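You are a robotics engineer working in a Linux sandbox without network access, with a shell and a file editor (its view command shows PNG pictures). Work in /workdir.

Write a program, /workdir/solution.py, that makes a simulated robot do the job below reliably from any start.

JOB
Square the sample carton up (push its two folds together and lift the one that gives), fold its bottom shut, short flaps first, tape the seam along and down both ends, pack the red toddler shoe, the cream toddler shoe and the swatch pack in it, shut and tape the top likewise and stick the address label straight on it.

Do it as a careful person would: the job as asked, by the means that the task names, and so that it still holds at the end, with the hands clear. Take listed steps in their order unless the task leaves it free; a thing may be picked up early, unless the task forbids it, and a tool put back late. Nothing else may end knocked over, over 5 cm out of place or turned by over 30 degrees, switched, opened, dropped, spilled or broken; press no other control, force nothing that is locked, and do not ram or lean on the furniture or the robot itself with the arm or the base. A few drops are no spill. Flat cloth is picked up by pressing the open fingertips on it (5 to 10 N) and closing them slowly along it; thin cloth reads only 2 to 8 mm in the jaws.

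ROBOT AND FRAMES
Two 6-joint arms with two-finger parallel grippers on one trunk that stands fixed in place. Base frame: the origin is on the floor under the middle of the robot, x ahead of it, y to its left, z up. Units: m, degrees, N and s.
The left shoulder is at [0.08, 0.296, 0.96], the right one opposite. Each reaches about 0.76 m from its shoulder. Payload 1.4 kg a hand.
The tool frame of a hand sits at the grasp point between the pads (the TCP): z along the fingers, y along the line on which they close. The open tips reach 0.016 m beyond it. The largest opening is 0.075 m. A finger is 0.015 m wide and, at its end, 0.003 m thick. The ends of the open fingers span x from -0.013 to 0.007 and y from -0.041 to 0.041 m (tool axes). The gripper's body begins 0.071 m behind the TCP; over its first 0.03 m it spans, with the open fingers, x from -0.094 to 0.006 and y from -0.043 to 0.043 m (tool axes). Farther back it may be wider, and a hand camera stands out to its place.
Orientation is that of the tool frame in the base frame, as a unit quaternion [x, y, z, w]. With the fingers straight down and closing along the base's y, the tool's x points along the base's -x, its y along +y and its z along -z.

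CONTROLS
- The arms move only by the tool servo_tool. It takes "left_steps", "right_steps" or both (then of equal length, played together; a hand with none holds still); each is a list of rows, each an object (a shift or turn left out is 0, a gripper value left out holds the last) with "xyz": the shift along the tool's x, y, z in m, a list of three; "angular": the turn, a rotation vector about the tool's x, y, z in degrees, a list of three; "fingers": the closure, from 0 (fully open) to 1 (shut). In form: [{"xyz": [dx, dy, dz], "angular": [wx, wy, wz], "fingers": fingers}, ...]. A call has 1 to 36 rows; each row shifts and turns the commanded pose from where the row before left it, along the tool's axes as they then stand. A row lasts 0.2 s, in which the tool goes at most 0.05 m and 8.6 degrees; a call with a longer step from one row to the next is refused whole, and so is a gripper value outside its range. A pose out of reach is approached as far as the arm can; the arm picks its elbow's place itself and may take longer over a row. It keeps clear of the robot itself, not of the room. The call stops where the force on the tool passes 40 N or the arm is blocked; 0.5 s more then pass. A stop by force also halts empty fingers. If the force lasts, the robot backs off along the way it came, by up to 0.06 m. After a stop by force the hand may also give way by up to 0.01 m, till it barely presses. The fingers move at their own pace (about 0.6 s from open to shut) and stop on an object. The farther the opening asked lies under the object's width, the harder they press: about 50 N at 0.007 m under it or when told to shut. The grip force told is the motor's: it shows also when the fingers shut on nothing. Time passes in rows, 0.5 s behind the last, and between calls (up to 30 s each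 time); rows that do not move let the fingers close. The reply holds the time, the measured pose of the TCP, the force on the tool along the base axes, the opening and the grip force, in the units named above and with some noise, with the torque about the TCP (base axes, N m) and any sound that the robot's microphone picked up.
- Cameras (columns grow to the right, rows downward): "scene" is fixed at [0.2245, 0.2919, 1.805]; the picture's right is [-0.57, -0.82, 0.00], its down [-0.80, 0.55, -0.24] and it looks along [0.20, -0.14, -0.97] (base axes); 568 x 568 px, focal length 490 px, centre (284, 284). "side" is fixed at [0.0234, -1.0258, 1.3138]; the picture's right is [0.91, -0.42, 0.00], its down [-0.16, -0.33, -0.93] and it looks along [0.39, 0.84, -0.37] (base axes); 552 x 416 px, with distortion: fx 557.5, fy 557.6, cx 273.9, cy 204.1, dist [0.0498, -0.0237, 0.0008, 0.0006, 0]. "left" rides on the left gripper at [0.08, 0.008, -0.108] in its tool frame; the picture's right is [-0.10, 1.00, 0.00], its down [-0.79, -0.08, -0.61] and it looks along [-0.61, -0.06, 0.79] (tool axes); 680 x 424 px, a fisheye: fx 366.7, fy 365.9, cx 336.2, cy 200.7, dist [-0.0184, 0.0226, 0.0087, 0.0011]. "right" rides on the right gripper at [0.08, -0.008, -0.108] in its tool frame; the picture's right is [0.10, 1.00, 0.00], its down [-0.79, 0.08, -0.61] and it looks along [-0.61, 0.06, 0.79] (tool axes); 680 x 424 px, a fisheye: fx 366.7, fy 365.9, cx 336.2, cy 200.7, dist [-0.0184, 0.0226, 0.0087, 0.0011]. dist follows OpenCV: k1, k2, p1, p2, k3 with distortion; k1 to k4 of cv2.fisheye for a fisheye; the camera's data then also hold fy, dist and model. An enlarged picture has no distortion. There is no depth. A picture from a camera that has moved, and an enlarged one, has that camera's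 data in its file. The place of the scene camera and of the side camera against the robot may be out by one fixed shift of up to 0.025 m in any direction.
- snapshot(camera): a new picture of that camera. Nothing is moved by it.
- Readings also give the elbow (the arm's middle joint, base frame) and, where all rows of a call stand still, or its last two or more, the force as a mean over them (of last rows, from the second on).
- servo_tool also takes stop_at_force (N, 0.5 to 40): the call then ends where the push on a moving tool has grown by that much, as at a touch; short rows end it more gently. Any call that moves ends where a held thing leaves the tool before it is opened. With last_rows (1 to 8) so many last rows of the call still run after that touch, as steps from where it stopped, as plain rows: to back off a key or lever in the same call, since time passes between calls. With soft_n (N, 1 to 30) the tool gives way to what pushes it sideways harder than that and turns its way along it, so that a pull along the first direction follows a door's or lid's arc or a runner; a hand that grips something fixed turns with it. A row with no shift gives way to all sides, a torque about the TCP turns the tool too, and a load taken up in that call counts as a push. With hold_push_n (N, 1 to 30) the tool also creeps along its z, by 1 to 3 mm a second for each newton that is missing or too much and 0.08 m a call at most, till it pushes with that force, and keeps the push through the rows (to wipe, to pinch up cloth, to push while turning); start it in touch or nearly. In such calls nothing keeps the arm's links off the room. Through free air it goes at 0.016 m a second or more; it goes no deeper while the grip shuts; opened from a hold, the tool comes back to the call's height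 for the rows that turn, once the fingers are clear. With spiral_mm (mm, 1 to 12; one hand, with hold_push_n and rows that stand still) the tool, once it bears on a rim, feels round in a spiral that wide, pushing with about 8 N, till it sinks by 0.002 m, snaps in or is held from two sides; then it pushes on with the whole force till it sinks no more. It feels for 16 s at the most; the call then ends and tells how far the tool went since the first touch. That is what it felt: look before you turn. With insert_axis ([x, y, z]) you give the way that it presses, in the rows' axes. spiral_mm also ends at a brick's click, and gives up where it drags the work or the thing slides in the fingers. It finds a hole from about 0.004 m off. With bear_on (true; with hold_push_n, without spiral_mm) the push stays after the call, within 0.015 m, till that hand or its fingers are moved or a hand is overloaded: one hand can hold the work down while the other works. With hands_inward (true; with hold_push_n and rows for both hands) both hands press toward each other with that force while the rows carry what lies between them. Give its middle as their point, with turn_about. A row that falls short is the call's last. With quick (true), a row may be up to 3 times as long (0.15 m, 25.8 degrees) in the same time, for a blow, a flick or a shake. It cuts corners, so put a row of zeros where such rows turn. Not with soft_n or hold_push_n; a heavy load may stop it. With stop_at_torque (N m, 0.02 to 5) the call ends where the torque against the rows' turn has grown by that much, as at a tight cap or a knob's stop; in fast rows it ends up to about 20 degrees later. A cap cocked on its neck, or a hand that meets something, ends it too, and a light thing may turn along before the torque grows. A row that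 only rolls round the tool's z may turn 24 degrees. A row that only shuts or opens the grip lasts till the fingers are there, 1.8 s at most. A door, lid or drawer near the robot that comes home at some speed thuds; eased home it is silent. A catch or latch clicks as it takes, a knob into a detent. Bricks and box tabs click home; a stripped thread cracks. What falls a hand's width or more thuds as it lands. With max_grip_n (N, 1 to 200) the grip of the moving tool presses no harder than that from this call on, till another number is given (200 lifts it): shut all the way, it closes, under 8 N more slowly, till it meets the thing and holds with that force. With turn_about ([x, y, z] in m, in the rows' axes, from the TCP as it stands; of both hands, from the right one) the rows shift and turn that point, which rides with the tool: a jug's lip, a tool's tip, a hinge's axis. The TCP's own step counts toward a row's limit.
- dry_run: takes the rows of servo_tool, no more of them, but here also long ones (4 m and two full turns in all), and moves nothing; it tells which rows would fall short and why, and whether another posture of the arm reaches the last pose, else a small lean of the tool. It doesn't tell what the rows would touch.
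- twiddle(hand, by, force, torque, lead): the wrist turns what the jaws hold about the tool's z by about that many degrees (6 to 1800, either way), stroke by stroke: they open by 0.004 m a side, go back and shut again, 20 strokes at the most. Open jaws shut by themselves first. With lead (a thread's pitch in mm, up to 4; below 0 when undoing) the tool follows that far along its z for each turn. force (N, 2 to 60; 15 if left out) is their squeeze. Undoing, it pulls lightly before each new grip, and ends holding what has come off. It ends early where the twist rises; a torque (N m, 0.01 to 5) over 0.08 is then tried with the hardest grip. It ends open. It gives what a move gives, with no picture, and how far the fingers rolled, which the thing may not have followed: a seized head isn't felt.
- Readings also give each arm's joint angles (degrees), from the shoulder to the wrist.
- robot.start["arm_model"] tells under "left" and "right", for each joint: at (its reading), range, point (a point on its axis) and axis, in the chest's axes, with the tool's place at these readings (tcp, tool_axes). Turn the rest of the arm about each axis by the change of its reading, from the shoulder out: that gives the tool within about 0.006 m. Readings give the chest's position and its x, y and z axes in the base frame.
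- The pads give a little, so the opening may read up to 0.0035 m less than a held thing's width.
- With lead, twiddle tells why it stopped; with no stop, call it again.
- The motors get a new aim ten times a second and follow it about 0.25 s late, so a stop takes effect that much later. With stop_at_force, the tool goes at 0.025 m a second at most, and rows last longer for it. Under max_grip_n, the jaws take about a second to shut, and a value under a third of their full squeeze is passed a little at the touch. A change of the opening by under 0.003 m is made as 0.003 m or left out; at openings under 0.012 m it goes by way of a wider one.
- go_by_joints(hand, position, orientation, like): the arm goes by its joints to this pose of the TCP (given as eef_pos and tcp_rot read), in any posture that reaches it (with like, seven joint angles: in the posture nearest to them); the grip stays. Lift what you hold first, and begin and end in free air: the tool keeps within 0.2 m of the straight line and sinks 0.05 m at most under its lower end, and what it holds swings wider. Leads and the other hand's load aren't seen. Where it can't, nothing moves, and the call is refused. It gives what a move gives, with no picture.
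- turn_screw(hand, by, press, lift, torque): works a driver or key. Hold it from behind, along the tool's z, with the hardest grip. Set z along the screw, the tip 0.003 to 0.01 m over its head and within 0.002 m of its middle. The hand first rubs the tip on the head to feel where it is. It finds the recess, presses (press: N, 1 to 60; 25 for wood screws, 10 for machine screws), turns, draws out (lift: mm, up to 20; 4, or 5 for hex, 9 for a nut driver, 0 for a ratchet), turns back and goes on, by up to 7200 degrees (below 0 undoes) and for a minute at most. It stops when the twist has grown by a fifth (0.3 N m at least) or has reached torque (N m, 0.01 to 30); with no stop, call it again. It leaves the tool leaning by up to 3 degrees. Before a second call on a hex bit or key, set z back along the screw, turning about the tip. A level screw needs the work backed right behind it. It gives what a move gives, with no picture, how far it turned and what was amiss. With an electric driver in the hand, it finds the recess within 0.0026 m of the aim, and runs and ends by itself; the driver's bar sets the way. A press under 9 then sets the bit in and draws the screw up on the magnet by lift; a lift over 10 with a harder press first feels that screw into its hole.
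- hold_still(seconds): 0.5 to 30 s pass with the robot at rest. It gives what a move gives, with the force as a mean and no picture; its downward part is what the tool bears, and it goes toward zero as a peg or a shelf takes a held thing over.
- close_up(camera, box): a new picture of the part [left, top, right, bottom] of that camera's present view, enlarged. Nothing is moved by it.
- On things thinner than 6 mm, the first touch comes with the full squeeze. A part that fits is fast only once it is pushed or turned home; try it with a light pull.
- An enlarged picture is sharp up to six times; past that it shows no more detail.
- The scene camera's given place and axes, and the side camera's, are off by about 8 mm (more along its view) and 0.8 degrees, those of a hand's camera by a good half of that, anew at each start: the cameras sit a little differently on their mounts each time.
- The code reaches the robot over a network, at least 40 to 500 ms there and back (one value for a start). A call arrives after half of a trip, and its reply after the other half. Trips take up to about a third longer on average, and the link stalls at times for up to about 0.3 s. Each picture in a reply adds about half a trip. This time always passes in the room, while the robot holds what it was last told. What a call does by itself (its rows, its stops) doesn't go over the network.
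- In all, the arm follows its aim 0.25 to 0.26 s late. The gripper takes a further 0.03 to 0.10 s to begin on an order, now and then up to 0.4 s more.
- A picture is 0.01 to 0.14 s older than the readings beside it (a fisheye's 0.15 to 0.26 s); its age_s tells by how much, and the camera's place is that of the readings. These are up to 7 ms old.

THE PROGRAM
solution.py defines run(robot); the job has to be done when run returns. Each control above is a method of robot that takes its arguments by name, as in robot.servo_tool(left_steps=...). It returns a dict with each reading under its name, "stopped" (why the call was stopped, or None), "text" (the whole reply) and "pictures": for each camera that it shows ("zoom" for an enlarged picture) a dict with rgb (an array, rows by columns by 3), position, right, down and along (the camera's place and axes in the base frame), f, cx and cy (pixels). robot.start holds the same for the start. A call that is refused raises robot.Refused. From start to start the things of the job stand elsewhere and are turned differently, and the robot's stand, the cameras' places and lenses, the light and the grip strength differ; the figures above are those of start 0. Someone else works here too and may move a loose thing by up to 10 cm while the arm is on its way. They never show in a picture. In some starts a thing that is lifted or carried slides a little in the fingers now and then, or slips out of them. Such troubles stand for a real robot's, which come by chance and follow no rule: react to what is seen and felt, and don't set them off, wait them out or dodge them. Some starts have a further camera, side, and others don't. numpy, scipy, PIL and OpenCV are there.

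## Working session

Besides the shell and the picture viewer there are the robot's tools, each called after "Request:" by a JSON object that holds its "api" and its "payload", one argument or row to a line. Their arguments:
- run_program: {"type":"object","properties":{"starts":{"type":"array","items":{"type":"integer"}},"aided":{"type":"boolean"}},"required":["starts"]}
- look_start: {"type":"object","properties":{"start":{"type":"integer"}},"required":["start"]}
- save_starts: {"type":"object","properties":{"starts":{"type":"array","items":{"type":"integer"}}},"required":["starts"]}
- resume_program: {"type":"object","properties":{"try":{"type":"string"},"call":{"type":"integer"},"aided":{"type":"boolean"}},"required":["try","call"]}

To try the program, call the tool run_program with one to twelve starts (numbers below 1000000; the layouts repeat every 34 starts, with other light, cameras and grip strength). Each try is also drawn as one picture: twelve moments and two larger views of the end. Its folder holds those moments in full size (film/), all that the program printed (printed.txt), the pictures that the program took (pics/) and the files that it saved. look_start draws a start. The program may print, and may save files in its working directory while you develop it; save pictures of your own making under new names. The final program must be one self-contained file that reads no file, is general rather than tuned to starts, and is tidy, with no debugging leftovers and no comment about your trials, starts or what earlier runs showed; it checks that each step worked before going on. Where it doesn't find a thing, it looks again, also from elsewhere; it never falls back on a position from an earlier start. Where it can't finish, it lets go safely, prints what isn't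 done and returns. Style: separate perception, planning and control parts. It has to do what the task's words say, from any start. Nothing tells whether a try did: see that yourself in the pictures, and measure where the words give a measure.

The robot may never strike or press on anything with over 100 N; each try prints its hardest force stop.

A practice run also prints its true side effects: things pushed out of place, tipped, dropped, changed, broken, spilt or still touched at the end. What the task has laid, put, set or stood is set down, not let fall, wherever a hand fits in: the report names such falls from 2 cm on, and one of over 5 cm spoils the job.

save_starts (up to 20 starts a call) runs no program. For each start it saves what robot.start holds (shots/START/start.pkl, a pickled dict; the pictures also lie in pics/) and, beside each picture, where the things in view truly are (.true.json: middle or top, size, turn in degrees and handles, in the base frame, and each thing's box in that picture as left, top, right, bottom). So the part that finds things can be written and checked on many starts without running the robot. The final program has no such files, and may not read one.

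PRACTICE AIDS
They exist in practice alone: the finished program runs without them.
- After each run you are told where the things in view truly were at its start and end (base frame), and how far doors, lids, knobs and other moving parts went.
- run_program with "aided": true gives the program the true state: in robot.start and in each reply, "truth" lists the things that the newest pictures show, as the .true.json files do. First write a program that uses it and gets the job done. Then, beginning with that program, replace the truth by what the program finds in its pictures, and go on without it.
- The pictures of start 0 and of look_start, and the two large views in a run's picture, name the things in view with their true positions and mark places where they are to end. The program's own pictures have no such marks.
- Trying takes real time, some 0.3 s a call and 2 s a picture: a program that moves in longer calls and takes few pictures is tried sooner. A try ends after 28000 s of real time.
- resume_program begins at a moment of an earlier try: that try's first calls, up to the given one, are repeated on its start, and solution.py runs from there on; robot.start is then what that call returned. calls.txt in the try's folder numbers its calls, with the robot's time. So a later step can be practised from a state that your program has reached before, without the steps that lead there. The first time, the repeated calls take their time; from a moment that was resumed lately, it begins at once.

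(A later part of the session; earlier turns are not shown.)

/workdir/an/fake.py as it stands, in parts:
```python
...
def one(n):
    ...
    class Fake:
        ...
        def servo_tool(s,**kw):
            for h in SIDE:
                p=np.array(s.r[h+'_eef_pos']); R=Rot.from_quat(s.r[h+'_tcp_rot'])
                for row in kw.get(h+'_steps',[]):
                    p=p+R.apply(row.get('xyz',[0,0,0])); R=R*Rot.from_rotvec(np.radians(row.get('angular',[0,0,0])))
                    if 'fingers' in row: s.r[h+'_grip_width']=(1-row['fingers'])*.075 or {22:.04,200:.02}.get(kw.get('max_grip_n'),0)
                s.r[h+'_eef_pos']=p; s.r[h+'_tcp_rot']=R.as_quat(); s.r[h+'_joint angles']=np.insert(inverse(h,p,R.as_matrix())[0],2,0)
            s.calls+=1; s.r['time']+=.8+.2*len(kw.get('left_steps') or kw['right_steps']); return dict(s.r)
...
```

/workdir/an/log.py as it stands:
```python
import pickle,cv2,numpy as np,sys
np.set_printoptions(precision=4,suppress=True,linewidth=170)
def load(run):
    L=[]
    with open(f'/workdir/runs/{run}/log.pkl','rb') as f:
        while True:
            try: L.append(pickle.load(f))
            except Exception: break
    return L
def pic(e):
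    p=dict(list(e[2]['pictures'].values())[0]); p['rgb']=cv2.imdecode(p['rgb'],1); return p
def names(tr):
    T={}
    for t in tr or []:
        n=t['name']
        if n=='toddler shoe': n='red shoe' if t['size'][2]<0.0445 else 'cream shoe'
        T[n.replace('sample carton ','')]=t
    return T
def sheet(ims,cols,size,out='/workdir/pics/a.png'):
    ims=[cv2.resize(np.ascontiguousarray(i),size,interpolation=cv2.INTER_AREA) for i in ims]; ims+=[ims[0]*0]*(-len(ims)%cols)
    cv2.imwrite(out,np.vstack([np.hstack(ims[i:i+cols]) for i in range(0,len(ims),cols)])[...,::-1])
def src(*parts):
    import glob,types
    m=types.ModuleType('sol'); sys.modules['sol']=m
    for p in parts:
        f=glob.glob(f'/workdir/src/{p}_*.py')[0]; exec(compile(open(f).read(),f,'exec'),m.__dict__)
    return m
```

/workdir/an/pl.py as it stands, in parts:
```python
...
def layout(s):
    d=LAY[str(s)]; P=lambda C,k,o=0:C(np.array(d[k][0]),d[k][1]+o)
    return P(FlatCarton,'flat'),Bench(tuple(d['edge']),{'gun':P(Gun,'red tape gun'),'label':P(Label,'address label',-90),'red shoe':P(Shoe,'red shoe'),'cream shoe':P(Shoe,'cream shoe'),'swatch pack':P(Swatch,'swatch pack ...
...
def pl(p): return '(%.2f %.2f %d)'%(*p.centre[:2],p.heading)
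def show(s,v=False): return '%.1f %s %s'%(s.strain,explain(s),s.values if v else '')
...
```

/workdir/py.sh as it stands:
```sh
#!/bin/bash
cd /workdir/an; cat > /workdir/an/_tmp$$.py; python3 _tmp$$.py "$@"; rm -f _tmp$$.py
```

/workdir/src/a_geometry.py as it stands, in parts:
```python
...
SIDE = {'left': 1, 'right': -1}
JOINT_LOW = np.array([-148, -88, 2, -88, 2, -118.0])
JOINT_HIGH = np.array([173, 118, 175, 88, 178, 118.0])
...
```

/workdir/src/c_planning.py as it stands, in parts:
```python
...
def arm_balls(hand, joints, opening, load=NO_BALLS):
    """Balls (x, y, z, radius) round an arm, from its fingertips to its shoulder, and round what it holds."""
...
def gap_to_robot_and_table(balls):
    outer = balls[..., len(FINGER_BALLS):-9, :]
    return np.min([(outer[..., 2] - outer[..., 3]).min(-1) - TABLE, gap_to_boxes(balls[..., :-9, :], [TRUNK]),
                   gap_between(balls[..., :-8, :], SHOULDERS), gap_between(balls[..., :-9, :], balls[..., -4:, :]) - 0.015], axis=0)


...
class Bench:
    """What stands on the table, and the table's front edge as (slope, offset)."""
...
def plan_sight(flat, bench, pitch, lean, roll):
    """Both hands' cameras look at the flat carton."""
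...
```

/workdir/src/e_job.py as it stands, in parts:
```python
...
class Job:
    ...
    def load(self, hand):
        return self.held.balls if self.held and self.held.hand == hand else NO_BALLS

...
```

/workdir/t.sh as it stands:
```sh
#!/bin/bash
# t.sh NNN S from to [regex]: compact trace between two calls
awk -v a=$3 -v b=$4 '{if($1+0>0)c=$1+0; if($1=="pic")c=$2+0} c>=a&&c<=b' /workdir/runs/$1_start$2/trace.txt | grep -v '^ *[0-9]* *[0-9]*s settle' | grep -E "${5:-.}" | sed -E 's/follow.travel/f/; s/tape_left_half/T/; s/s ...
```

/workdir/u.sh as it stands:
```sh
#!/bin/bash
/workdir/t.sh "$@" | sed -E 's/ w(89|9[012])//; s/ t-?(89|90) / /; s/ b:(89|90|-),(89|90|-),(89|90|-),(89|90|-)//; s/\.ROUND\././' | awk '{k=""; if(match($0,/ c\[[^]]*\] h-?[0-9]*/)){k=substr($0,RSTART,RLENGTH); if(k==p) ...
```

Request:
{"api": "run_program", "payload": {
  "starts": [68,69,70,71,72,73,74,76,83,93],
  "aided": true
}}

```text
start 68: the program ran to its end; ended at 1493 s after 562 calls; force stops 0; side effects: none; picture: runs/051_start68/film.png
truly, at the start (base frame, m): toddler shoe middle [0.398, 0.37, 0.762], turned 8.0 degrees; sample carton inside top [0.455, 0.069, 0.828], turned -84.0 degrees; toddler shoe middle [0.404, 0.509, 0.763], turned 98.0 degrees; swatch pack middle [0.49, 0.474, 0.752], turned -108.0 degrees; address label middle [0.504, -0.318, 0.815], turned -84.0 degrees; sample carton front bottom flap middle [0.406, 0.064, 0.742], turned to 0.0 degrees (shut 90.0, open 0.0); sample carton back bottom flap middle [0.423, -0.105, 0.752], turned to 0.0 degrees (shut 90.0, open 0.0); sample carton left bottom flap middle [0.406, 0.099, 0.749], turned to 0.0 degrees (shut 90.0, open 0.0); sample carton right bottom flap middle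 [0.43, -0.14, 0.745], turned to -0.0 degrees (shut 90.0, open 0.0); sample carton back wall middle [0.516, -0.096, 0.752], turned to 178.0 degrees (shut 90.0, open 0.0); sample carton left wall middle [0.495, 0.108, 0.749], turned to 2.0 degrees (shut 90.0, open 0.0); sample carton front top flap middle [0.592, 0.083, 0.742], turned to 0.0 degrees (shut 90.0, open 0.0); sample carton back top flap middle [0.61, -0.086, 0.752], turned to 0.0 degrees (shut 90.0, open 0.0); sample carton left top flap middle [0.585, 0.117, 0.749], turned to 0.0 degrees (shut 90.0, open 0.0); sample carton right top flap middle [0.609, -0.122, 0.745], turned to -0.0 degrees (shut 90.0, open 0.0); red tape gun middle [0.494, 0.263, 0.769], turned 16.0 degrees
truly, at the end (base frame, m): sample carton middle [0.308, 0.123, 0.792], turned 64.0 degrees; toddler shoe middle [0.37, 0.134, 0.768], turned 71.0 degrees; sample carton inside top [0.386, 0.086, 0.748], turned 64.0 degrees; toddler shoe middle [0.432, 0.109, 0.769], turned 59.0 degrees; swatch pack middle [0.359, 0.009, 0.76], turned 66.0 degrees; address label middle [0.47, -0.098, 0.815], turned -52.0 degrees; cream jar middle [0.448, -0.721, 0.763], turned -84.0 degrees; cream jar middle [0.456, -0.801, 0.763], turned -84.0 degrees
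truly, parts that move: sample carton front bottom flap turns from 90 (shut) to 0 (open) degrees: 0 at the start, 0 to 90.6 on the way, 90 at the end; sample carton back bottom flap turns from 90 (shut) to 0 (open) degrees: 0 at the start, -7.6 to 90.5 on the way, 90 at the end; sample carton left bottom flap turns from 90 (shut) to 0 (open) degrees: 0 at the start, 0 to 154.9 on the way, 89.7 at the end; sample carton right bottom flap turns from 90 (shut) to 0 (open) degrees: -0 at the start, -0 to 157.7 on the way, 89.7 at the end; sample carton back wall turns from 90 (shut) to 0 (open) degrees: 178 at the start, 45 to 178 on the way, 89.2 at the end; sample carton left wall turns from 90 (shut) to 0 (open) degrees: 2 at the start, 2 to 135 on the way, 90.8 at the end; sample carton front top flap turns from 90 (shut) to 0 (open) degrees: 0 at the start, -0.6 to 90.3 on the way, 90.1 at the end; sample carton back top flap turns from 90 (shut) to 0 (open) degrees: 0 at the start, -1.9 to 90.3 on the way, 90.2 at the end
Trying again: the fingers missed the swatch pack.
Trying again: the swatch pack is held too near its end.
FAILED 15 stick the label on Trouble('the label does not sit straight on the carton')

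start 69: the program ran to its end; ended at 439 s after 126 calls; force stops 8, the hardest at 109 N; side effects: parcel label feed is still touched; picture: runs/051_start69/film.png
truly, at the start (base frame, m): toddler shoe middle [0.366, 0.262, 0.762], turned -2.0 degrees; sample carton inside top [0.425, -0.1, 0.828], turned -112.0 degrees; toddler shoe middle [0.345, 0.365, 0.763], turned 159.0 degrees; swatch pack middle [0.546, 0.306, 0.752], turned -155.0 degrees; address label middle [0.267, -0.503, 0.815], turned -83.0 degrees; label feeder middle [0.293, -0.5, 0.777], turned -83.0 degrees; sample carton right wall middle [0.39, -0.307, 0.745], turned to 2.0 degrees (shut 90.0, open 0.0); red tape gun middle [0.432, 0.11, 0.769], turned 4.0 degrees; sample carton right top flap middle [0.473, -0.34, 0.745], turned to -0.0 degrees (shut 90.0, open 0.0); sample carton left bottom flap middle [0.396, -0.05, 0.749], turned to 0.0 degrees (shut 90.0, open 0.0); sample carton right bottom flap middle [0.306, -0.273, 0.745], turned to -0.0 degrees (shut 90.0, open 0.0); sample carton front bottom flap middle [0.379, -0.082, 0.742], turned to 0.0 degrees (shut 90.0, open 0.0); sample carton back wall middle [0.403, -0.274, 0.752], turned to 178.0 degrees (shut 90.0, open 0.0); sample carton back top flap middle [0.49, -0.309, 0.752], turned to 0.0 degrees (shut 90.0, open 0.0); sample carton back bottom flap middle [0.316, -0.239, 0.752], turned to 0.0 degrees (shut 90.0, open 0.0); sample carton left wall middle [0.479, -0.084, 0.749], turned to 2.0 degrees (shut 90.0, open 0.0)
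truly, at the end (base frame, m): sample carton middle [0.468, -0.216, 0.742], turned -125.0 degrees; toddler shoe middle [0.366, 0.262, 0.762], turned -2.0 degrees; sample carton inside top [0.431, -0.19, 0.828], turned -125.0 degrees; toddler shoe middle [0.345, 0.365, 0.763], turned 159.0 degrees; swatch pack middle [0.546, 0.306, 0.752], turned -155.0 degrees; address label middle [0.267, -0.503, 0.815], turned -83.0 degrees; sample carton left wall middle [0.516, -0.147, 0.82], turned to 63.2 degrees (shut 90.0, open 0.0); label feeder middle [0.293, -0.5, 0.777], turned -83.0 degrees; sample carton left bottom flap middle [0.442, -0.096, 0.82], turned to 0.0 degrees (shut 90.0, open 0.0); sample carton left top flap middle [0.589, -0.199, 0.82], turned to 0.1 degrees (shut 90.0, open 0.0); sample carton front bottom flap middle [0.391, -0.162, 0.743], turned to 1.3 degrees (shut 90.0, open 0.0); sample carton right wall middle [0.376, -0.347, 0.819], turned to 63.2 degrees (shut 90.0, open 0.0); sample carton right bottom flap middle [0.302, -0.296, 0.818], turned to -1.5 degrees (shut 90.0, open 0.0); sample carton front top flap middle [0.545, -0.27, 0.742], turned to 0.0 degrees (shut 90.0, open 0.0); sample carton right top flap middle [0.449, -0.398, 0.819], turned to -0.0 degrees (shut 90.0, open 0.0); red tape gun middle [0.432, 0.11, 0.769], turned 4.0 degrees
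truly, parts that move: sample carton right wall turns from 90 (shut) to 0 (open) degrees: 2 at the start, 2 to 135 on the way, 63.2 at the end; sample carton right top flap turns from 90 (shut) to 0 (open) degrees: -0 at the start, -0 to -0 on the way, -0 at the end; sample carton left bottom flap turns from 90 (shut) to 0 (open) degrees: 0 at the start, 0 to 0 on the way, 0 at the end; sample carton right bottom flap turns from 90 (shut) to 0 (open) degrees: -0 at the start, -1.6 to -0 on the way, -1.5 at the end; sample carton front bottom flap turns from 90 (shut) to 0 (open) degrees: 0 at the start, 0 to 4.5 on the way, 1.3 at the end; sample carton back wall turns from 90 (shut) to 0 (open) degrees: 178 at the start, 45 to 178 on the way, 116.8 at the end; sample carton back top flap turns from 90 (shut) to 0 (open) degrees: 0 at the start, 0 to 0.1 on the way, 0.1 at the end; sample carton back bottom flap turns from 90 (shut) to 0 (open) degrees: 0 at the start, 0 to 11.9 on the way, 1.6 at the end
Trying again: the carton did not stand up.
Trying again: stopped in row 3 (right hand): the force on the tool passed its limit at 109 N (the readings are from after the stop); the commanded pose is now the measured one.
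Trying again: the aim is out of reach.
Trying again: stopped in row 6 (right hand): the force on the tool passed its limit at 44 N (the readings are from after the stop); the commanded pose is now the measured one.
Trying again: stopped in row 7 (right hand): the force on the tool passed its limit at 40 N (the readings are from after the stop); the commanded pose is now the measured one.
Trying again: the aim is out of reach.
Trying again: the aim is out of reach.
Trying again: stopped in row 7 (right hand): the force on the tool passed its limit at 46 N (the readings are from after the stop); the commanded pose is now the measured one.
Trying again: stopped in row 7 (right hand): the force on the tool passed its limit at 40 N (the readings are from after the stop); the commanded pose is now the measured one.
Trying again: stopped in row 7 (right hand): the force on the tool passed its limit at 43 N (the readings are from after the stop); the commanded pose is now the measured one.
Trying again: stopped in row 7 (right hand): the force on the tool passed its limit at 40 N (the readings are from after the stop); the commanded pose is now the measured one.
Trying again: stopped in row 7 (right hand): the force on the tool passed its limit at 46 N (the readings are from after the stop); the commanded pose is now the measured one.
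FAILED 2 stand it bottom up Blocked('the aim is out of reach')

start 70: the program ran to its end; ended at 1667 s after 731 calls; force stops 0; side effects: none; picture: runs/051_start70/film.png
truly, at the start (base frame, m): sample carton middle [0.451, -0.072, 0.742], turned -89.0 degrees; toddler shoe middle [0.448, 0.265, 0.762], turned -1.0 degrees; sample carton inside top [0.406, -0.073, 0.828], turned -89.0 degrees; toddler shoe middle [0.413, 0.405, 0.763], turned 123.0 degrees; swatch pack middle [0.65, 0.284, 0.752], turned -148.0 degrees; address label middle [0.405, -0.438, 0.815], turned -103.0 degrees; sample carton front bottom flap middle [0.357, -0.073, 0.742], turned to 0.0 degrees (shut 90.0, open 0.0); sample carton left bottom flap middle [0.361, -0.038, 0.749], turned to 0.0 degrees (shut 90.0, open 0.0); red tape gun middle [0.511, 0.14, 0.769], turned 8.0 degrees; sample carton back bottom flap middle [0.359, -0.243, 0.752], turned to 0.0 degrees (shut 90.0, open 0.0); sample carton left wall middle [0.451, -0.037, 0.749], turned to 2.0 degrees (shut 90.0, open 0.0); sample carton right bottom flap middle [0.363, -0.278, 0.745], turned to -0.0 degrees (shut 90.0, open 0.0); sample carton back wall middle [0.452, -0.242, 0.752], turned to 178.0 degrees (shut 90.0, open 0.0); sample carton left top flap middle [0.54, -0.037, 0.749], turned to 0.0 degrees (shut 90.0, open 0.0); sample carton front top flap middle [0.545, -0.072, 0.742], turned to 0.0 degrees (shut 90.0, open 0.0); sample carton back top flap middle [0.546, -0.242, 0.752], turned to 0.0 degrees (shut 90.0, open 0.0)
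truly, at the end (base frame, m): sample carton middle [0.482, -0.111, 0.876], turned 81.0 degrees; toddler shoe middle [0.448, 0.265, 0.762], turned -1.0 degrees; sample carton inside top [0.397, -0.098, 0.921], turned 81.0 degrees; toddler shoe middle [0.413, 0.405, 0.763], turned 123.0 degrees; swatch pack middle [0.65, 0.284, 0.752], turned -148.0 degrees; address label middle [0.406, -0.439, 0.815], turned -103.0 degrees; sample carton left bottom flap middle [0.384, -0.176, 0.92], turned to 94.9 degrees (shut 90.0, open 0.0); sample carton right wall middle [0.415, 0.022, 0.876], turned to 90.5 degrees (shut 90.0, open 0.0); sample carton left wall middle [0.378, -0.219, 0.876], turned to 90.5 degrees (shut 90.0, open 0.0); sample carton back bottom flap middle [0.353, -0.093, 0.927], turned to 90.5 degrees (shut 90.0, open 0.0); sample carton front bottom flap middle [0.44, -0.105, 0.927], turned to 90.6 degrees (shut 90.0, open 0.0); sample carton right bottom flap middle [0.409, -0.021, 0.918], turned to 97.1 degrees (shut 90.0, open 0.0); sample carton right top flap middle [0.415, 0.021, 0.787], turned to 1.5 degrees (shut 90.0, open 0.0); red tape gun middle [0.574, 0.144, 0.769], turned 47.0 degrees; sample carton back wall middle [0.31, -0.086, 0.876], turned to 89.5 degrees (shut 90.0, open 0.0); sample carton left top flap middle [0.378, -0.219, 0.787], turned to 0.0 degrees (shut 90.0, open 0.0)
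truly, parts that move: sample carton front bottom flap turns from 90 (shut) to 0 (open) degrees: 0 at the start, 0 to 90.6 on the way, 90.6 at the end; sample carton left bottom flap turns from 90 (shut) to 0 (open) degrees: 0 at the start, 0 to 147.4 on the way, 94.9 at the end; sample carton back bottom flap turns from 90 (shut) to 0 (open) degrees: 0 at the start, -4.4 to 90.5 on the way, 90.5 at the end; sample carton left wall turns from 90 (shut) to 0 (open) degrees: 2 at the start, 2 to 135 on the way, 90.5 at the end; sample carton right bottom flap turns from 90 (shut) to 0 (open) degrees: -0 at the start, -0.1 to 159.4 on the way, 97.1 at the end; sample carton back wall turns from 90 (shut) to 0 (open) degrees: 178 at the start, 45 to 178 on the way, 89.5 at the end; sample carton left top flap turns from 90 (shut) to 0 (open) degrees: 0 at the start, 0 to 0 on the way, 0 at the end; sample carton front top flap turns from 90 (shut) to 0 (open) degrees: 0 at the start, 0 to 5.8 on the way, 4.9 at the end
Trying again: the carton does not go where it is needed.
Trying again: the carton does not go where it is needed.
Trying again: the carton does not go where it is needed.
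Trying again: the carton does not go where it is needed.
Trying again: stopped in row 22 (left hand): the arm was blocked (arm near the other arm); the commanded pose is now the measured one.
Trying again: the roller has left the carton.
Trying again: the roller has left the carton.
Trying again: the roller has left the carton.
FAILED 5 tape the bottom Blocked('stopped in row 32 (left hand): the held thing left the tool; the commanded pose is now the measured one')

start 71: the program ran to its end; ended at 1530 s after 603 calls; force stops 0; side effects: none; picture: runs/051_start71/film.png
truly, at the start (base frame, m): toddler shoe middle [0.345, 0.248, 0.762], turned -1.0 degrees; sample carton inside top [0.494, -0.042, 0.828], turned -179.0 degrees; toddler shoe middle [0.402, 0.392, 0.763], turned -99.0 degrees; swatch pack middle [0.49, 0.267, 0.752], turned -94.0 degrees; address label middle [0.343, -0.448, 0.815], turned -93.0 degrees; label feeder middle [0.369, -0.45, 0.777], turned -93.0 degrees; red tape gun middle [0.423, 0.127, 0.769], turned 7.0 degrees; sample carton back bottom flap middle [0.324, 0.005, 0.752], turned to 0.0 degrees (shut 90.0, open 0.0); sample carton right bottom flap middle [0.289, 0.001, 0.745], turned to -0.0 degrees (shut 90.0, open 0.0); sample carton front bottom flap middle [0.494, 0.007, 0.742], turned to 0.0 degrees (shut 90.0, open 0.0); sample carton left bottom flap middle [0.529, 0.004, 0.749], turned to 0.0 degrees (shut 90.0, open 0.0); sample carton back wall middle [0.325, -0.088, 0.752], turned to 178.0 degrees (shut 90.0, open 0.0); sample carton back top flap middle [0.326, -0.182, 0.752], turned to 0.0 degrees (shut 90.0, open 0.0); sample carton right top flap middle [0.291, -0.179, 0.745],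 turned to -0.0 degrees (shut 90.0, open 0.0); sample carton left wall middle [0.53, -0.086, 0.749], turned to 2.0 degrees (shut 90.0, open 0.0); sample carton front top flap middle [0.496, -0.18, 0.742], turned to 0.0 degrees (shut 90.0, open 0.0)
truly, at the end (base frame, m): sample carton middle [0.359, -0.123, 0.792], turned 79.0 degrees; toddler shoe middle [0.416, -0.098, 0.768], turned 79.0 degrees; sample carton inside top [0.445, -0.139, 0.748], turned 79.0 degrees; toddler shoe middle [0.482, -0.102, 0.768], turned -99.0 degrees; swatch pack middle [0.432, -0.212, 0.76], turned -101.0 degrees; address label middle [0.414, -0.137, 0.845], turned -15.0 degrees; label feeder middle [0.369, -0.45, 0.777], turned -93.0 degrees; cream jar middle [0.225, -0.838, 0.763], turned -93.0 degrees; sample carton left wall middle [0.421, -0.26, 0.792], turned to 90.6 degrees (shut 90.0, open 0.0); sample carton left top flap middle [0.43, -0.218, 0.839], turned to 89.9 degrees (shut 90.0, open 0.0)
truly, parts that move: sample carton back bottom flap turns from 90 (shut) to 0 (open) degrees: 0 at the start, -3.2 to 90.4 on the way, 90 at the end; sample carton right bottom flap turns from 90 (shut) to 0 (open) degrees: -0 at the start, -0.1 to 153.1 on the way, 89.7 at the end; sample carton front bottom flap turns from 90 (shut) to 0 (open) degrees: 0 at the start, 0 to 90.4 on the way, 90 at the end; sample carton left bottom flap turns from 90 (shut) to 0 (open) degrees: 0 at the start, -0.1 to 151.4 on the way, 89.7 at the end; sample carton back wall turns from 90 (shut) to 0 (open) degrees: 178 at the start, 45 to 178 on the way, 89.4 at the end; sample carton back top flap turns from 90 (shut) to 0 (open) degrees: 0 at the start, -3.8 to 90.3 on the way, 90.2 at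 the end; sample carton right top flap turns from 90 (shut) to 0 (open) degrees: -0 at the start, -0.4 to 114.5 on the way, 89.9 at the end; sample carton left wall turns from 90 (shut) to 0 (open) degrees: 2 at the start, 2 to 135 on the way, 90.6 at the end
Trying again: the red shoe does not go in.
Trying again: the red shoe does not go in.
Trying again: the fingers missed the red shoe.
done 1530.0

start 72: the program ran to its end; ended at 1324 s after 523 calls; force stops 0; side effects: none; picture: runs/051_start72/film.png
truly, at the start (base frame, m): sample carton middle [0.507, 0.022, 0.742], turned -83.0 degrees; toddler shoe middle [0.532, 0.359, 0.762], turned -160.0 degrees; sample carton inside top [0.463, 0.017, 0.828], turned -83.0 degrees; toddler shoe middle [0.543, 0.508, 0.763], turned 174.0 degrees; swatch pack middle [0.674, 0.367, 0.752], turned -167.0 degrees; address label middle [0.589, -0.348, 0.815], turned -106.0 degrees; sample carton front bottom flap middle [0.414, 0.011, 0.742], turned to 0.0 degrees (shut 90.0, open 0.0); sample carton left bottom flap middle [0.413, 0.046, 0.749], turned to 0.0 degrees (shut 90.0, open 0.0); sample carton back bottom flap middle [0.435, -0.158, 0.752], turned to 0.0 degrees (shut 90.0, open 0.0); sample carton right bottom flap middle [0.443, -0.192, 0.745], turned to -0.0 degrees (shut 90.0, open 0.0); sample carton left wall middle [0.503, 0.057, 0.749], turned to 2.0 degrees (shut 90.0, open 0.0); red tape gun middle [0.587, 0.207, 0.769], turned 4.0 degrees; sample carton back wall middle [0.528, -0.146, 0.752], turned to 178.0 degrees (shut 90.0, open 0.0); sample carton right wall middle [0.533, -0.181, 0.745], turned to 2.0 degrees (shut 90.0, open 0.0); sample carton left top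 flap middle [0.592, 0.068, 0.749], turned to 0.0 degrees (shut 90.0, open 0.0); sample carton front top flap middle [0.6, 0.034, 0.742], turned to 0.0 degrees (shut 90.0, open 0.0)
truly, at the end (base frame, m): sample carton middle [0.41, -0.026, 0.792], turned 74.0 degrees; toddler shoe middle [0.469, -0.008, 0.768], turned -111.0 degrees; sample carton inside top [0.493, -0.049, 0.748], turned 74.0 degrees; toddler shoe middle [0.525, -0.025, 0.768], turned -111.0 degrees; swatch pack middle [0.478, -0.128, 0.76], turned 73.0 degrees; address label middle [0.454, -0.043, 0.845], turned -17.0 degrees; cream jar middle [0.403, -0.76, 0.763], turned -92.0 degrees
truly, parts that move: sample carton front bottom flap turns from 90 (shut) to 0 (open) degrees: 0 at the start, 0 to 90.9 on the way, 90 at the end; sample carton left bottom flap turns from 90 (shut) to 0 (open) degrees: 0 at the start, 0 to 164.9 on the way, 89.7 at the end; sample carton back bottom flap turns from 90 (shut) to 0 (open) degrees: 0 at the start, -6.3 to 90.9 on the way, 90 at the end; sample carton right bottom flap turns from 90 (shut) to 0 (open) degrees: -0 at the start, -0 to 152.4 on the way, 89.7 at the end; sample carton left wall turns from 90 (shut) to 0 (open) degrees: 2 at the start, 2 to 135 on the way, 89.9 at the end; sample carton back wall turns from 90 (shut) to 0 (open) degrees: 178 at the start, 45 to 178 on the way, 90.1 at the end; sample carton right wall turns from 90 (shut) to 0 (open) degrees: 2 at the start, 2 to 135 on the way, 89.9 at the end; sample carton left top flap turns from 90 (shut) to 0 (open) degrees: 0 at the start, -1 to 108.4 on the way, 89.9 at the end
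Trying again: the fingers missed the cream shoe.
done 1323.5

start 73: the program ran to its end; ended at 1756 s after 634 calls; force stops 0; side effects: none; picture: runs/051_start73/film.png
truly, at the start (base frame, m): toddler shoe middle [0.396, 0.424, 0.762], turned 2.0 degrees; sample carton inside top [0.439, -0.04, 0.828], turned -91.0 degrees; toddler shoe middle [0.384, 0.321, 0.763], turned 11.0 degrees; swatch pack middle [0.578, 0.352, 0.752], turned 60.0 degrees; address label middle [0.439, -0.43, 0.815], turned -91.0 degrees; label feeder middle [0.464, -0.431, 0.777], turned -91.0 degrees; sample carton right bottom flap middle [0.388, -0.244, 0.745], turned to -0.0 degrees (shut 90.0, open 0.0); sample carton back bottom flap middle [0.385, -0.208, 0.752], turned to 0.0 degrees (shut 90.0, open 0.0); sample carton back wall middle [0.479, -0.211, 0.752], turned to 178.0 degrees (shut 90.0, open 0.0); sample carton right top flap middle [0.568, -0.248, 0.745], turned to -0.0 degrees (shut 90.0, open 0.0); sample carton back top flap middle [0.573, -0.213, 0.752], turned to 0.0 degrees (shut 90.0, open 0.0)
truly, at the end (base frame, m): sample carton middle [0.349, -0.09, 0.792], turned 62.0 degrees; toddler shoe middle [0.414, -0.081, 0.768], turned 57.0 degrees; sample carton inside top [0.426, -0.13, 0.748], turned 62.0 degrees; toddler shoe middle [0.471, -0.115, 0.769], turned 59.0 degrees; swatch pack middle [0.392, -0.201, 0.76], turned -118.0 degrees; address label middle [0.439, -0.43, 0.815], turned -91.0 degrees; label feeder middle [0.464, -0.431, 0.777], turned -91.0 degrees; sample carton left top flap middle [0.389, -0.203, 0.839], turned to 90.0 degrees (shut 90.0, open 0.0); sample carton left wall middle [0.368, -0.24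, 0.792], turned to 91.5 degrees (shut 90.0, open 0.0); sample carton back top flap middle [0.462, -0.155, 0.843], turned to 90.3 degrees (shut 90.0, open 0.0); red tape gun middle [0.589, -0.243, 0.808], turned -29.0 degrees; sample carton right top flap middle [0.46, -0.062, 0.839], turned to 90.0 degrees (shut 90.0, open 0.0); sample carton right wall middle [0.482, -0.025, 0.792], turned to 91.5 degrees (shut 90.0, open 0.0); sample carton back wall middle [0.5, -0.175, 0.792], turned to 88.5 degrees (shut 90.0, open 0.0); sample carton left bottom flap middle [0.389, -0.203, 0.745], turned to 89.7 degrees (shut 90.0, open 0.0); sample carton front top flap middle [0.387, -0.11, 0.843], turned to 90.1 degrees (shut 90.0, open 0.0)
truly, parts that move: sample carton right bottom flap turns from 90 (shut) to 0 (open) degrees: -0 at the start, -0 to 155.9 on the way, 89.7 at the end; sample carton back bottom flap turns from 90 (shut) to 0 (open) degrees: 0 at the start, -6.7 to 90.4 on the way, 90 at the end; sample carton back wall turns from 90 (shut) to 0 (open) degrees: 178 at the start, 45 to 178 on the way, 88.5 at the end; sample carton right top flap turns from 90 (shut) to 0 (open) degrees: -0 at the start, -0 to 115.9 on the way, 90 at the end; sample carton back top flap turns from 90 (shut) to 0 (open) degrees: 0 at the start, -1 to 90.3 on the way, 90.3 at the end; sample carton left bottom flap turns from 90 (shut) to 0 (open) degrees: 0 at the start, 0 to 151.8 on the way, 89.7 at the end; sample carton front bottom flap turns from 90 (shut) to 0 (open) degrees: 0 at the start, 0 to 90.4 on the way, 90 at the end; sample carton left wall turns from 90 (shut) to 0 (open) degrees: 2 at the start, 2 to 135 on the way, 91.5 at the end
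Trying again: the tape does not run down the end.
Trying again: the swatch pack is held too near its end.
Trying again: stopped in row 22 (left hand): the held thing left the tool; the commanded pose is now the measured one.
Trying again: the tape does not run down the end.
Trying again: stopped in row 25 (left hand): the held thing left the tool; the commanded pose is now the measured one.
FAILED 14 tape the top Trouble('the gun is nowhere to be seen')

start 74: the program ran to its end; ended at 24 s after 13 calls; force stops 0; side effects: none; picture: runs/051_start74/film.png
truly, at the start (base frame, m): toddler shoe middle [0.427, 0.28, 0.762], turned -4.0 degrees; sample carton inside top [0.286, -0.027, 0.828], turned -90.0 degrees; toddler shoe middle [0.474, 0.439, 0.763], turned 127.0 degrees; swatch pack middle [0.309, 0.474, 0.752], turned -150.0 degrees; address label middle [0.423, -0.44, 0.815], turned -57.0 degrees; sample carton front bottom flap middle [0.237, -0.027, 0.742], turned to 0.0 degrees (shut 90.0, open 0.0); sample carton left bottom flap middle [0.241, 0.008, 0.749], turned to 0.0 degrees (shut 90.0, open 0.0); red tape gun middle [0.409, 0.151, 0.769], turned 9.0 degrees; sample carton left wall middle [0.331, 0.009, 0.749], turned to 2.0 degrees (shut 90.0, open 0.0); sample carton back bottom flap middle [0.237, -0.197, 0.752], turned to 0.0 degrees (shut 90.0, open 0.0); sample carton back wall middle [0.331, -0.196, 0.752], turned to 178.0 degrees (shut 90.0, open 0.0); sample carton right bottom flap middle [0.241, -0.232, 0.745], turned to -0.0 degrees (shut 90.0, open 0.0); sample carton left top flap middle [0.42, 0.009, 0.749], turned to 0.0 degrees (shut 90.0, open 0.0); sample carton front top flap middle [0.424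, -0.026, 0.742], turned to 0.0 degrees (shut 90.0, open 0.0); sample carton right wall middle [0.331, -0.232, 0.745], turned to 2.0 degrees (shut 90.0, open 0.0); sample carton back top flap middle [0.425, -0.196, 0.752], turned to 0.0 degrees (shut 90.0, open 0.0)
truly, at the end (base frame, m): toddler shoe middle [0.427, 0.28, 0.762], turned -4.0 degrees; sample carton inside top [0.286, -0.027, 0.828], turned -90.0 degrees; toddler shoe middle [0.474, 0.439, 0.763], turned 127.0 degrees; swatch pack middle [0.309, 0.474, 0.752], turned -150.0 degrees; address label middle [0.423, -0.44, 0.815], turned -57.0 degrees; sample carton left bottom flap middle [0.241, 0.008, 0.749], turned to 0.0 degrees (shut 90.0, open 0.0); sample carton front bottom flap middle [0.237, -0.027, 0.742], turned to 0.0 degrees (shut 90.0, open 0.0); sample carton back bottom flap middle [0.237, -0.197, 0.752], turned to 0.0 degrees (shut 90.0, open 0.0); sample carton right bottom flap middle [0.241, -0.232, 0.745], turned to -0.0 degrees (shut 90.0, open 0.0); sample carton left wall middle [0.331, 0.009, 0.749], turned to 2.0 degrees (shut 90.0, open 0.0); sample carton back wall middle [0.331, -0.196, 0.752], turned to 178.0 degrees (shut 90.0, open 0.0); sample carton right wall middle [0.331, -0.232, 0.745], turned to 2.0 degrees (shut 90.0, open 0.0); sample carton left top flap middle [0.42, 0.009, 0.749], turned to 0.0 degrees (shut 90.0, open 0.0); sample carton front top flap middle [0.424, -0.026, 0.742], turned to 0.0 degrees (shut 90.0, open 0.0); sample carton back top flap middle [0.425, -0.196, 0.752], turned to 0.0 degrees (shut 90.0, open 0.0); sample carton right top flap middle [0.421, -0.231, 0.745], turned to -0.0 degrees (shut 90.0, open 0.0)
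truly, parts that move: sample carton front bottom flap turns from 90 (shut) to 0 (open) degrees: 0 at the start, 0 to 0 on the way, 0 at the end; sample carton left bottom flap turns from 90 (shut) to 0 (open) degrees: 0 at the start, 0 to 0 on the way, 0 at the end; sample carton left wall turns from 90 (shut) to 0 (open) degrees: 2 at the start, 2 to 2 on the way, 2 at the end; sample carton back bottom flap turns from 90 (shut) to 0 (open) degrees: 0 at the start, 0 to 0 on the way, 0 at the end; sample carton back wall turns from 90 (shut) to 0 (open) degrees: 178 at the start, 178 to 178 on the way, 178 at the end; sample carton right bottom flap turns from 90 (shut) to 0 (open) degrees: -0 at the start, -0 to -0 on the way, -0 at the end; sample carton left top flap turns from 90 (shut) to 0 (open) degrees: 0 at the start, 0 to 0 on the way, 0 at the end; sample carton front top flap turns from 90 (shut) to 0 (open) degrees: 0 at the start, 0 to 0 on the way, 0 at the end
Trying again: the aim is out of reach.
FAILED 0 find the things Blocked('the aim is out of reach')

start 76: the program ran to its end; ended at 33 s after 23 calls; force stops 0; side effects: none; picture: runs/051_start76/film.png
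truly, at the start (base frame, m): toddler shoe middle [0.318, 0.349, 0.762], turned 1.0 degrees; sample carton inside top [0.34, 0.043, 0.828], turned -91.0 degrees; toddler shoe middle [0.535, 0.468, 0.763], turned -95.0 degrees; swatch pack middle [0.447, 0.458, 0.752], turned -164.0 degrees; address label middle [0.345, -0.347, 0.815], turned -91.0 degrees; label feeder middle [0.371, -0.347, 0.777], turned -91.0 degrees; sample carton right bottom flap middle [0.292, -0.161, 0.745], turned to -0.0 degrees (shut 90.0, open 0.0); sample carton right wall middle [0.382, -0.162, 0.745], turned to 2.0 degrees (shut 90.0, open 0.0); sample carton back bottom flap middle [0.289, -0.126, 0.752], turned to 0.0 degrees (shut 90.0, open 0.0); sample carton back wall middle [0.383, -0.127, 0.752], turned to 178.0 degrees (shut 90.0, open 0.0); sample carton right top flap middle [0.472, -0.163, 0.745], turned to -0.0 degrees (shut 90.0, open 0.0); sample carton back top flap middle [0.476, -0.128, 0.752], turned to 0.0 degrees (shut 90.0, open 0.0); cream jar middle [0.244, -0.741, 0.763], turned -91.0 degrees; buffing brush middle [0.321, -0.777, 0.761], turned -87.0 degrees
truly, at the end (base frame, m): sample carton middle [0.384, 0.043, 0.742], turned -91.0 degrees; toddler shoe middle [0.318, 0.349, 0.762], turned 1.0 degrees; sample carton inside top [0.34, 0.043, 0.828], turned -91.0 degrees; toddler shoe middle [0.535, 0.468, 0.763], turned -95.0 degrees; swatch pack middle [0.447, 0.458, 0.752], turned -164.0 degrees; address label middle [0.345, -0.347, 0.815], turned -91.0 degrees; sample carton back wall middle [0.383, -0.127, 0.752], turned to 178.0 degrees (shut 90.0, open 0.0); sample carton right wall middle [0.382, -0.162, 0.745], turned to 2.0 degrees (shut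 90.0, open 0.0); sample carton back bottom flap middle [0.289, -0.126, 0.752], turned to 0.0 degrees (shut 90.0, open 0.0); sample carton left bottom flap middle [0.295, 0.079, 0.749], turned to 0.0 degrees (shut 90.0, open 0.0); sample carton front bottom flap middle [0.291, 0.044, 0.742], turned to 0.0 degrees (shut 90.0, open 0.0); sample carton left wall middle [0.385, 0.078, 0.749], turned to 2.0 degrees (shut 90.0, open 0.0); sample carton back top flap middle [0.476, -0.128, 0.752], turned to 0.0 degrees (shut 90.0, open 0.0); sample carton right top flap middle [0.472, -0.163, 0.745], turned to -0.0 degrees (shut 90.0, open 0.0); sample carton left top flap middle [0.475, 0.077, 0.749], turned to 0.0 degrees (shut 90.0, open 0.0); sample carton front top flap middle [0.478, 0.042, 0.742], turned to 0.0 degrees (shut 90.0, open 0.0)
truly, parts that move: sample carton right bottom flap turns from 90 (shut) to 0 (open) degrees: -0 at the start, -0 to -0 on the way, -0 at the end; sample carton right wall turns from 90 (shut) to 0 (open) degrees: 2 at the start, 2 to 2 on the way, 2 at the end; sample carton back bottom flap turns from 90 (shut) to 0 (open) degrees: 0 at the start, 0 to 0 on the way, 0 at the end; sample carton back wall turns from 90 (shut) to 0 (open) degrees: 178 at the start, 178 to 178 on the way, 178 at the end; sample carton right top flap turns from 90 (shut) to 0 (open) degrees: -0 at the start, -0 to -0 on the way, -0 at the end; sample carton back top flap turns from 90 (shut) to 0 (open) degrees: 0 at the start, 0 to 0 on the way, 0 at the end; sample carton left bottom flap turns from 90 (shut) to 0 (open) degrees: 0 at the start, 0 to 0 on the way, 0 at the end; sample carton front bottom flap turns from 90 (shut) to 0 (open) degrees: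 0 at the start, 0 to 0 on the way, 0 at the end
Trying again: the aim is out of reach.
FAILED 0 find the things Blocked('the aim is out of reach')

start 83: the program ran to its end; ended at 944 s after 367 calls; force stops 0; side effects: parcel left top is still touched; parcel red shoe is still touched; picture: runs/051_start83/film.png
truly, at the start (base frame, m): sample carton middle [0.367, -0.029, 0.742], turned -79.0 degrees; toddler shoe middle [0.651, 0.368, 0.762], turned 7.0 degrees; sample carton inside top [0.323, -0.037, 0.828], turned -79.0 degrees; toddler shoe middle [0.297, 0.407, 0.763], turned 74.0 degrees; swatch pack middle [0.397, 0.338, 0.752], turned 37.0 degrees; address label middle [0.434, -0.396, 0.815], turned -118.0 degrees; sample carton left bottom flap middle [0.272, -0.011, 0.749], turned to 0.0 degrees (shut 90.0, open 0.0); sample carton front bottom flap middle [0.275, -0.046, 0.742], turned to 0.0 degrees (shut 90.0, open 0.0); sample carton left wall middle [0.36, 0.005, 0.749], turned to 2.0 degrees (shut 90.0, open 0.0); red tape gun middle [0.445, 0.153, 0.769], turned 7.0 degrees; sample carton back bottom flap middle [0.306, -0.213, 0.752], turned to 0.0 degrees (shut 90.0, open 0.0); sample carton back wall middle [0.399, -0.196, 0.752], turned to 178.0 degrees (shut 90.0, open 0.0); sample carton left top flap middle [0.449, 0.022, 0.749], turned to 0.0 degrees (shut 90.0, open 0.0); sample carton right bottom flap middle [0.317, -0.247, 0.745], turned to -0.0 degrees (shut 90.0, open 0.0); sample carton front top flap middle [0.459, -0.012, 0.742], turned to 0.0 degrees (shut 90.0, open 0.0); sample carton back top flap middle [0.491, -0.179, 0.752], turned to 0.0 degrees (shut 90.0, open 0.0)
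truly, at the end (base frame, m): sample carton middle [0.496, -0.13, 0.792], turned -96.0 degrees; toddler shoe middle [0.429, -0.144, 0.88], turned -96.0 degrees; sample carton inside top [0.41, -0.122, 0.748], turned -96.0 degrees; toddler shoe middle [0.297, 0.407, 0.763], turned 74.0 degrees; swatch pack middle [0.413, -0.051, 0.76], turned 83.0 degrees; address label middle [0.434, -0.396, 0.815], turned -118.0 degrees; sample carton front top flap middle [0.495, -0.13, 0.886], turned to 1.4 degrees (shut 90.0, open 0.0); sample carton right top flap middle [0.398, -0.241, 0.882], turned to 0.1 degrees (shut 90.0, open 0.0); sample carton back top flap middle [0.324, -0.11, 0.886], turned to -0.0 degrees (shut 90.0, open 0.0); sample carton left top flap middle [0.422, -0.001, 0.882], turned to 2.5 degrees (shut 90.0, open 0.0); sample carton right wall middle [0.398, -0.241, 0.792], turned to 91.0 degrees (shut 90.0, open 0.0); sample carton back wall middle [0.324, -0.11, 0.792], turned to 89.0 degrees (shut 90.0, open 0.0); sample carton front bottom flap middle [0.453, -0.126, 0.742], turned to 90.3 degrees (shut 90.0, open 0.0); sample carton right bottom flap middle [0.403, -0.199, 0.748], turned to 93.6 degrees (shut 90.0, open 0.0); sample carton back bottom flap middle [0.367, -0.114, 0.742], turned to 90.2 degrees (shut 90.0, open 0.0); sample carton left wall middle [0.422, 0.001, 0.792], turned to 91.0 degrees (shut 90.0, open 0.0)
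truly, parts that move: sample carton left bottom flap turns from 90 (shut) to 0 (open) degrees: 0 at the start, 0 to 146 on the way, 90 at the end; sample carton front bottom flap turns from 90 (shut) to 0 (open) degrees: 0 at the start, 0 to 90.6 on the way, 90.3 at the end; sample carton left wall turns from 90 (shut) to 0 (open) degrees: 2 at the start, 2 to 135 on the way, 91 at the end; sample carton back bottom flap turns from 90 (shut) to 0 (open) degrees: 0 at the start, -5.3 to 90.4 on the way, 90.2 at the end; sample carton back wall turns from 90 (shut) to 0 (open) degrees: 178 at the start, 45 to 178 on the way, 89 at the end; sample carton left top flap turns from 90 (shut) to 0 (open) degrees: 0 at the start, -0.7 to 2.5 on the way, 2.5 at the end; sample carton right bottom flap turns from 90 (shut) to 0 (open) degrees: -0 at the start, -0 to 160.2 on the way, 93.6 at the end; sample carton front top flap turns from 90 (shut) to 0 (open) degrees: 0 at the start, 0 to 3 on the way, 1.4 at the end
Trying again: the arms have no room for it.
Trying again: the red shoe does not go in.
Trying again: the red shoe does not go in.
FAILED 10 pack the red shoe Trouble('the red shoe does not go in')

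start 93: the program ran to its end; ended at 207 s after 89 calls; force stops 0; side effects: none; picture: runs/051_start93/film.png
truly, at the start (base frame, m): sample carton middle [0.463, -0.128, 0.742], turned -79.0 degrees; toddler shoe middle [0.397, 0.223, 0.762], turned 5.0 degrees; sample carton inside top [0.419, -0.136, 0.828], turned -79.0 degrees; toddler shoe middle [0.372, 0.372, 0.763], turned 76.0 degrees; swatch pack middle [0.566, 0.239, 0.752], turned -36.0 degrees; address label middle [0.495, -0.483, 0.815], turned -76.0 degrees; sample carton left bottom flap middle [0.368, -0.111, 0.749], turned to 0.0 degrees (shut 90.0, open 0.0); sample carton front bottom flap middle [0.371, -0.146, 0.742], turned to 0.0 degrees (shut 90.0, open 0.0); sample carton back bottom flap middle [0.403, -0.313, 0.752], turned to 0.0 degrees (shut 90.0, open 0.0); sample carton left wall middle [0.457, -0.094, 0.749], turned to 2.0 degrees (shut 90.0, open 0.0); sample carton right bottom flap middle [0.414, -0.346, 0.745], turned to -0.0 degrees (shut 90.0, open 0.0); sample carton back wall middle [0.495, -0.295, 0.752], turned to 178.0 degrees (shut 90.0, open 0.0); sample carton left top flap middle [0.545, -0.077, 0.749], turned to 0.0 degrees (shut 90.0, open 0.0); sample carton front top flap middle [0.555, -0.11, 0.742], turned to 0.0 degrees (shut 90.0, open 0.0); sample carton back top flap middle [0.587, -0.277, 0.752], turned to 0.0 degrees (shut 90.0, open 0.0); red tape gun middle [0.504, 0.09, 0.769], turned -7.0 degrees
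truly, at the end (base frame, m): sample carton middle [0.442, -0.153, 0.742], turned -97.0 degrees; toddler shoe middle [0.397, 0.223, 0.762], turned 5.0 degrees; sample carton inside top [0.398, -0.148, 0.828], turned -97.0 degrees; toddler shoe middle [0.372, 0.372, 0.763], turned 76.0 degrees; swatch pack middle [0.566, 0.239, 0.752], turned -36.0 degrees; address label middle [0.495, -0.483, 0.815], turned -76.0 degrees; sample carton right bottom flap middle [0.338, -0.258, 0.828], turned to -0.0 degrees (shut 90.0, open 0.0); sample carton right wall middle [0.428, -0.269, 0.829], turned to 93.5 degrees (shut 90.0, open 0.0); sample carton back bottom flap middle [0.35, -0.131, 0.915], turned to 0.0 degrees (shut 90.0, open 0.0); sample carton back wall middle [0.443, -0.143, 0.915], turned to 86.5 degrees (shut 90.0, open 0.0); sample carton right top flap middle [0.517, -0.28, 0.828], turned to -0.1 degrees (shut 90.0, open 0.0); sample carton back top flap middle [0.536, -0.154, 0.915], turned to 0.0 degrees (shut 90.0, open 0.0); label feeder middle [0.52, -0.477, 0.777], turned -76.0 degrees; sample carton front bottom flap middle [0.349, -0.142, 0.742], turned to 0.0 degrees (shut 90.0, open 0.0); sample carton front top flap middle [0.535, -0.165, 0.742], turned to 0.0 degrees (shut 90.0, open 0.0); sample carton left bottom flap middle [0.368, -0.016, 0.828], turned to -0.0 degrees (shut 90.0, open 0.0)
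truly, parts that move: sample carton left bottom flap turns from 90 (shut) to 0 (open) degrees: 0 at the start, 0 to 0 on the way, -0 at the end; sample carton front bottom flap turns from 90 (shut) to 0 (open) degrees: 0 at the start, 0 to 0 on the way, 0 at the end; sample carton back bottom flap turns from 90 (shut) to 0 (open) degrees: 0 at the start, 0 to 0 on the way, 0 at the end; sample carton left wall turns from 90 (shut) to 0 (open) degrees: 2 at the start, 2 to 135 on the way, 93.5 at the end; sample carton right bottom flap turns from 90 (shut) to 0 (open) degrees: -0 at the start, -0 to -0 on the way, -0 at the end; sample carton back wall turns from 90 (shut) to 0 (open) degrees: 178 at the start, 45 to 178 on the way, 86.5 at the end; sample carton left top flap turns from 90 (shut) to 0 (open) degrees: 0 at the start, 0 to 0 on the way, -0 at the end; sample carton front top flap turns from 90 (shut) to 0 (open) degrees: 0 at the start, 0 to 0 on the way, 0 at the end
Trying again: the aim is out of reach.
FAILED 2 stand it bottom up Blocked('the aim is out of reach')
```

```bash
cd /workdir
./py.sh <<'E'
from pl import *
import re
for s in (74,76,93,69,68,70,71,72,73,83):
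    L=load(f'051_start{s}'); n=0
    for i,e in enumerate(L):
        for l in e[2].get('text','').splitlines():
            if 'out of reach' in l:
                n+=1
                if n<=2:
                    h=l.split()[0]; print(s,i,re.sub('hand out of reach, approached as far as the arm can','',l)[:190],np.delete(e[2][h+'_joint angles'],2).round(),np.round(e[2][h+'_eef_pos'],2))
    print(s,'n',n)
print(JOINT_LOW,JOINT_HIGH)
E
```

```text
74 3 right : row 31 (row 31: the arm would meet the robot's body; short by 0.005 m and 1.0 degrees) [ 31. -50. 165.  30.  84.  31.] [ 0.19 -0.18  0.87]
74 4 right : row 2 (row 2: the arm would meet the robot's body; short by 0.01 m and 2.0 degrees) [ 31. -49. 165.  30.  84.  31.] [ 0.18 -0.18  0.86]
74 n 9
76 18 right : row 5 (row 5: the arm would meet the other arm; short by 0.003 m and 4.0 degrees) [ 31.  13. 106.  56.  88. -31.] [ 0.33 -0.16  0.91]
76 19 right : row 9 (row 9: the arm would meet the other arm; short by 0.004 m and 5.0 degrees) [ 31.  15. 103.  58.  89. -31.] [ 0.34 -0.16  0.91]
76 n 5
93 84 left : row 34 (row 34: the arm would meet the other arm; short by 0.013 m and 2.0 degrees) [ 68.   3. 110. -42.  66. -32.] [ 0.21 -0.2   1.23]
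93 85 left : row 1 (row 1: the arm would meet the other arm; short by 0.008 m and 1.0 degrees) [ 70.   3. 110. -43.  66. -33.] [ 0.2  -0.2   1.23]
93 n 4
69 66 left : row 4 (row 4: the arm can't take that pose from this posture; short by 0.011 m and 2.0 degrees) [ 38.  59.  18.  77.  63. -38.] [ 0.45 -0.08  0.98]
69 75 right : row 6 (row 6: the arm would meet the robot's body; short by 0.009 m and 0.0 degrees) [-35.  -6. 150.   8.  92.   2.] [ 0.27 -0.45  0.83]
69 n 12
68 n 0
70 n 0
71 n 0
72 n 0
73 n 0
83 n 0
[-148.  -88.    2.  -88.    2. -118.] [173. 118. 175.  88. 178. 118.]
```

```bash
cd /workdir; ./py.sh <<'E'
from pl import *
for s,cs in ((76,(17,18,19)),(93,(84,85)),(74,(3,))):
    L=load(f'051_start{s}')
    for c in cs:
        r=L[c][2]
        if 'time' not in r: continue
        B=[arm_balls(h,np.delete(r[h+'_joint angles'],2),r[h+'_grip_width']) for h in SIDE]
        D=np.linalg.norm(B[0][:,None,:3]-B[1][None,:,:3],axis=-1)-B[0][:,None,3]-B[1][None,:,3]
        print(s,c,round(D.min(),3),np.unravel_index(D.argmin(),D.shape),[round(float(gap_to_robot_and_table(b)),3) for b in B],np.round(r['right_eef_pos'],2),np.delete(r['right_joint angles'],2).round())
SIGHTS = ((25, 30, 0), (0, 12, 0), (-5, 5, 45), (25, 10, 90), (5, 30, 90))
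def one(n):
    f,b=layout(n); S=[plan_sight(f,Bench((0,1),{}),*a) for a in SIGHTS]
    return '%d %s '%(n,pl(f))+' '.join('%d:%s'%(i,show(s)) for i,s in enumerate(S) if s.strain>.6) if max(s.strain for s in S)>.6 else ''
import multiprocessing as mp
with mp.Pool(2) as p: print('\n'.join(filter(None,p.map(one,range(34)))))
E
./u.sh 051 93 80 90 | cut -c1-100; ./u.sh 051 76 14 23 | cut -c1-60 | tr '\n' '|'
```

```text
76 18 0.031 (np.int64(10), np.int64(11)) [0.134, 0.119] [ 0.33 -0.16  0.91] [ 31.  13. 106.  56.  88. -31.]
76 19 0.026 (np.int64(10), np.int64(11)) [0.135, 0.122] [ 0.34 -0.16  0.91] [ 31.  15. 103.  58.  89. -31.]
93 84 0.036 (np.int64(1), np.int64(24)) [0.16, 0.105] [ 0.4  -0.32  0.96] [  4.  16.  92.  62. 108.   5.]
93 85 0.039 (np.int64(1), np.int64(24)) [0.16, 0.105] [ 0.4  -0.32  0.96] [  4.  16.  92.  62. 108.   5.]
74 3 0.113 (np.int64(1), np.int64(0)) [0.013, 0.007] [ 0.19 -0.18  0.87] [ 31. -50. 165.  30.  84.  31.]

81 square.OVERBEND r[1 -2 4]f1 c[443 -147 828] h-97 t0 w94 
82 square.OVERBEND.GO r[1 2 2] c[443 -148 828] h-97 t0 w93 
 pic 83 
 SEE carton 0.7s [444 -147] -96.9 err [1 1] 0.2 shear 3 
=== 2 stand it bottom up (call 83, real 225s)
85 f.come l[0 0 0] t0 w93 
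!! Trying again: the aim is out of reach.
86 draw_back.let_go l[2 29 26] r[0 0 0] t0 w93 
88 f.aside l[0 0 0] r[-197 -185 58] t0 w93 
TROUBLE the aim is out of reach
!! FAILED 2 stand it bottom up Blocked('the aim is out of reach')
 pic 89  scene
 pic 16  left| pic 17  right|18 f.come l[-7 -3 6] r[11 11 11] c[384 -42 747] h-90 t0 w2 |!! Trying again: the aim is out of reach.|21 draw_back.let_go.survey l[0 0 0] r[-12 -7 61] t0 w2 |22 f.aside l[-165 492 109] r[0 0 0] t0 w2 |TROUBLE the aim is out of reach|!! FAILED 0 find the things Blocked('the aim is out of reach| pic 23  scene|
```

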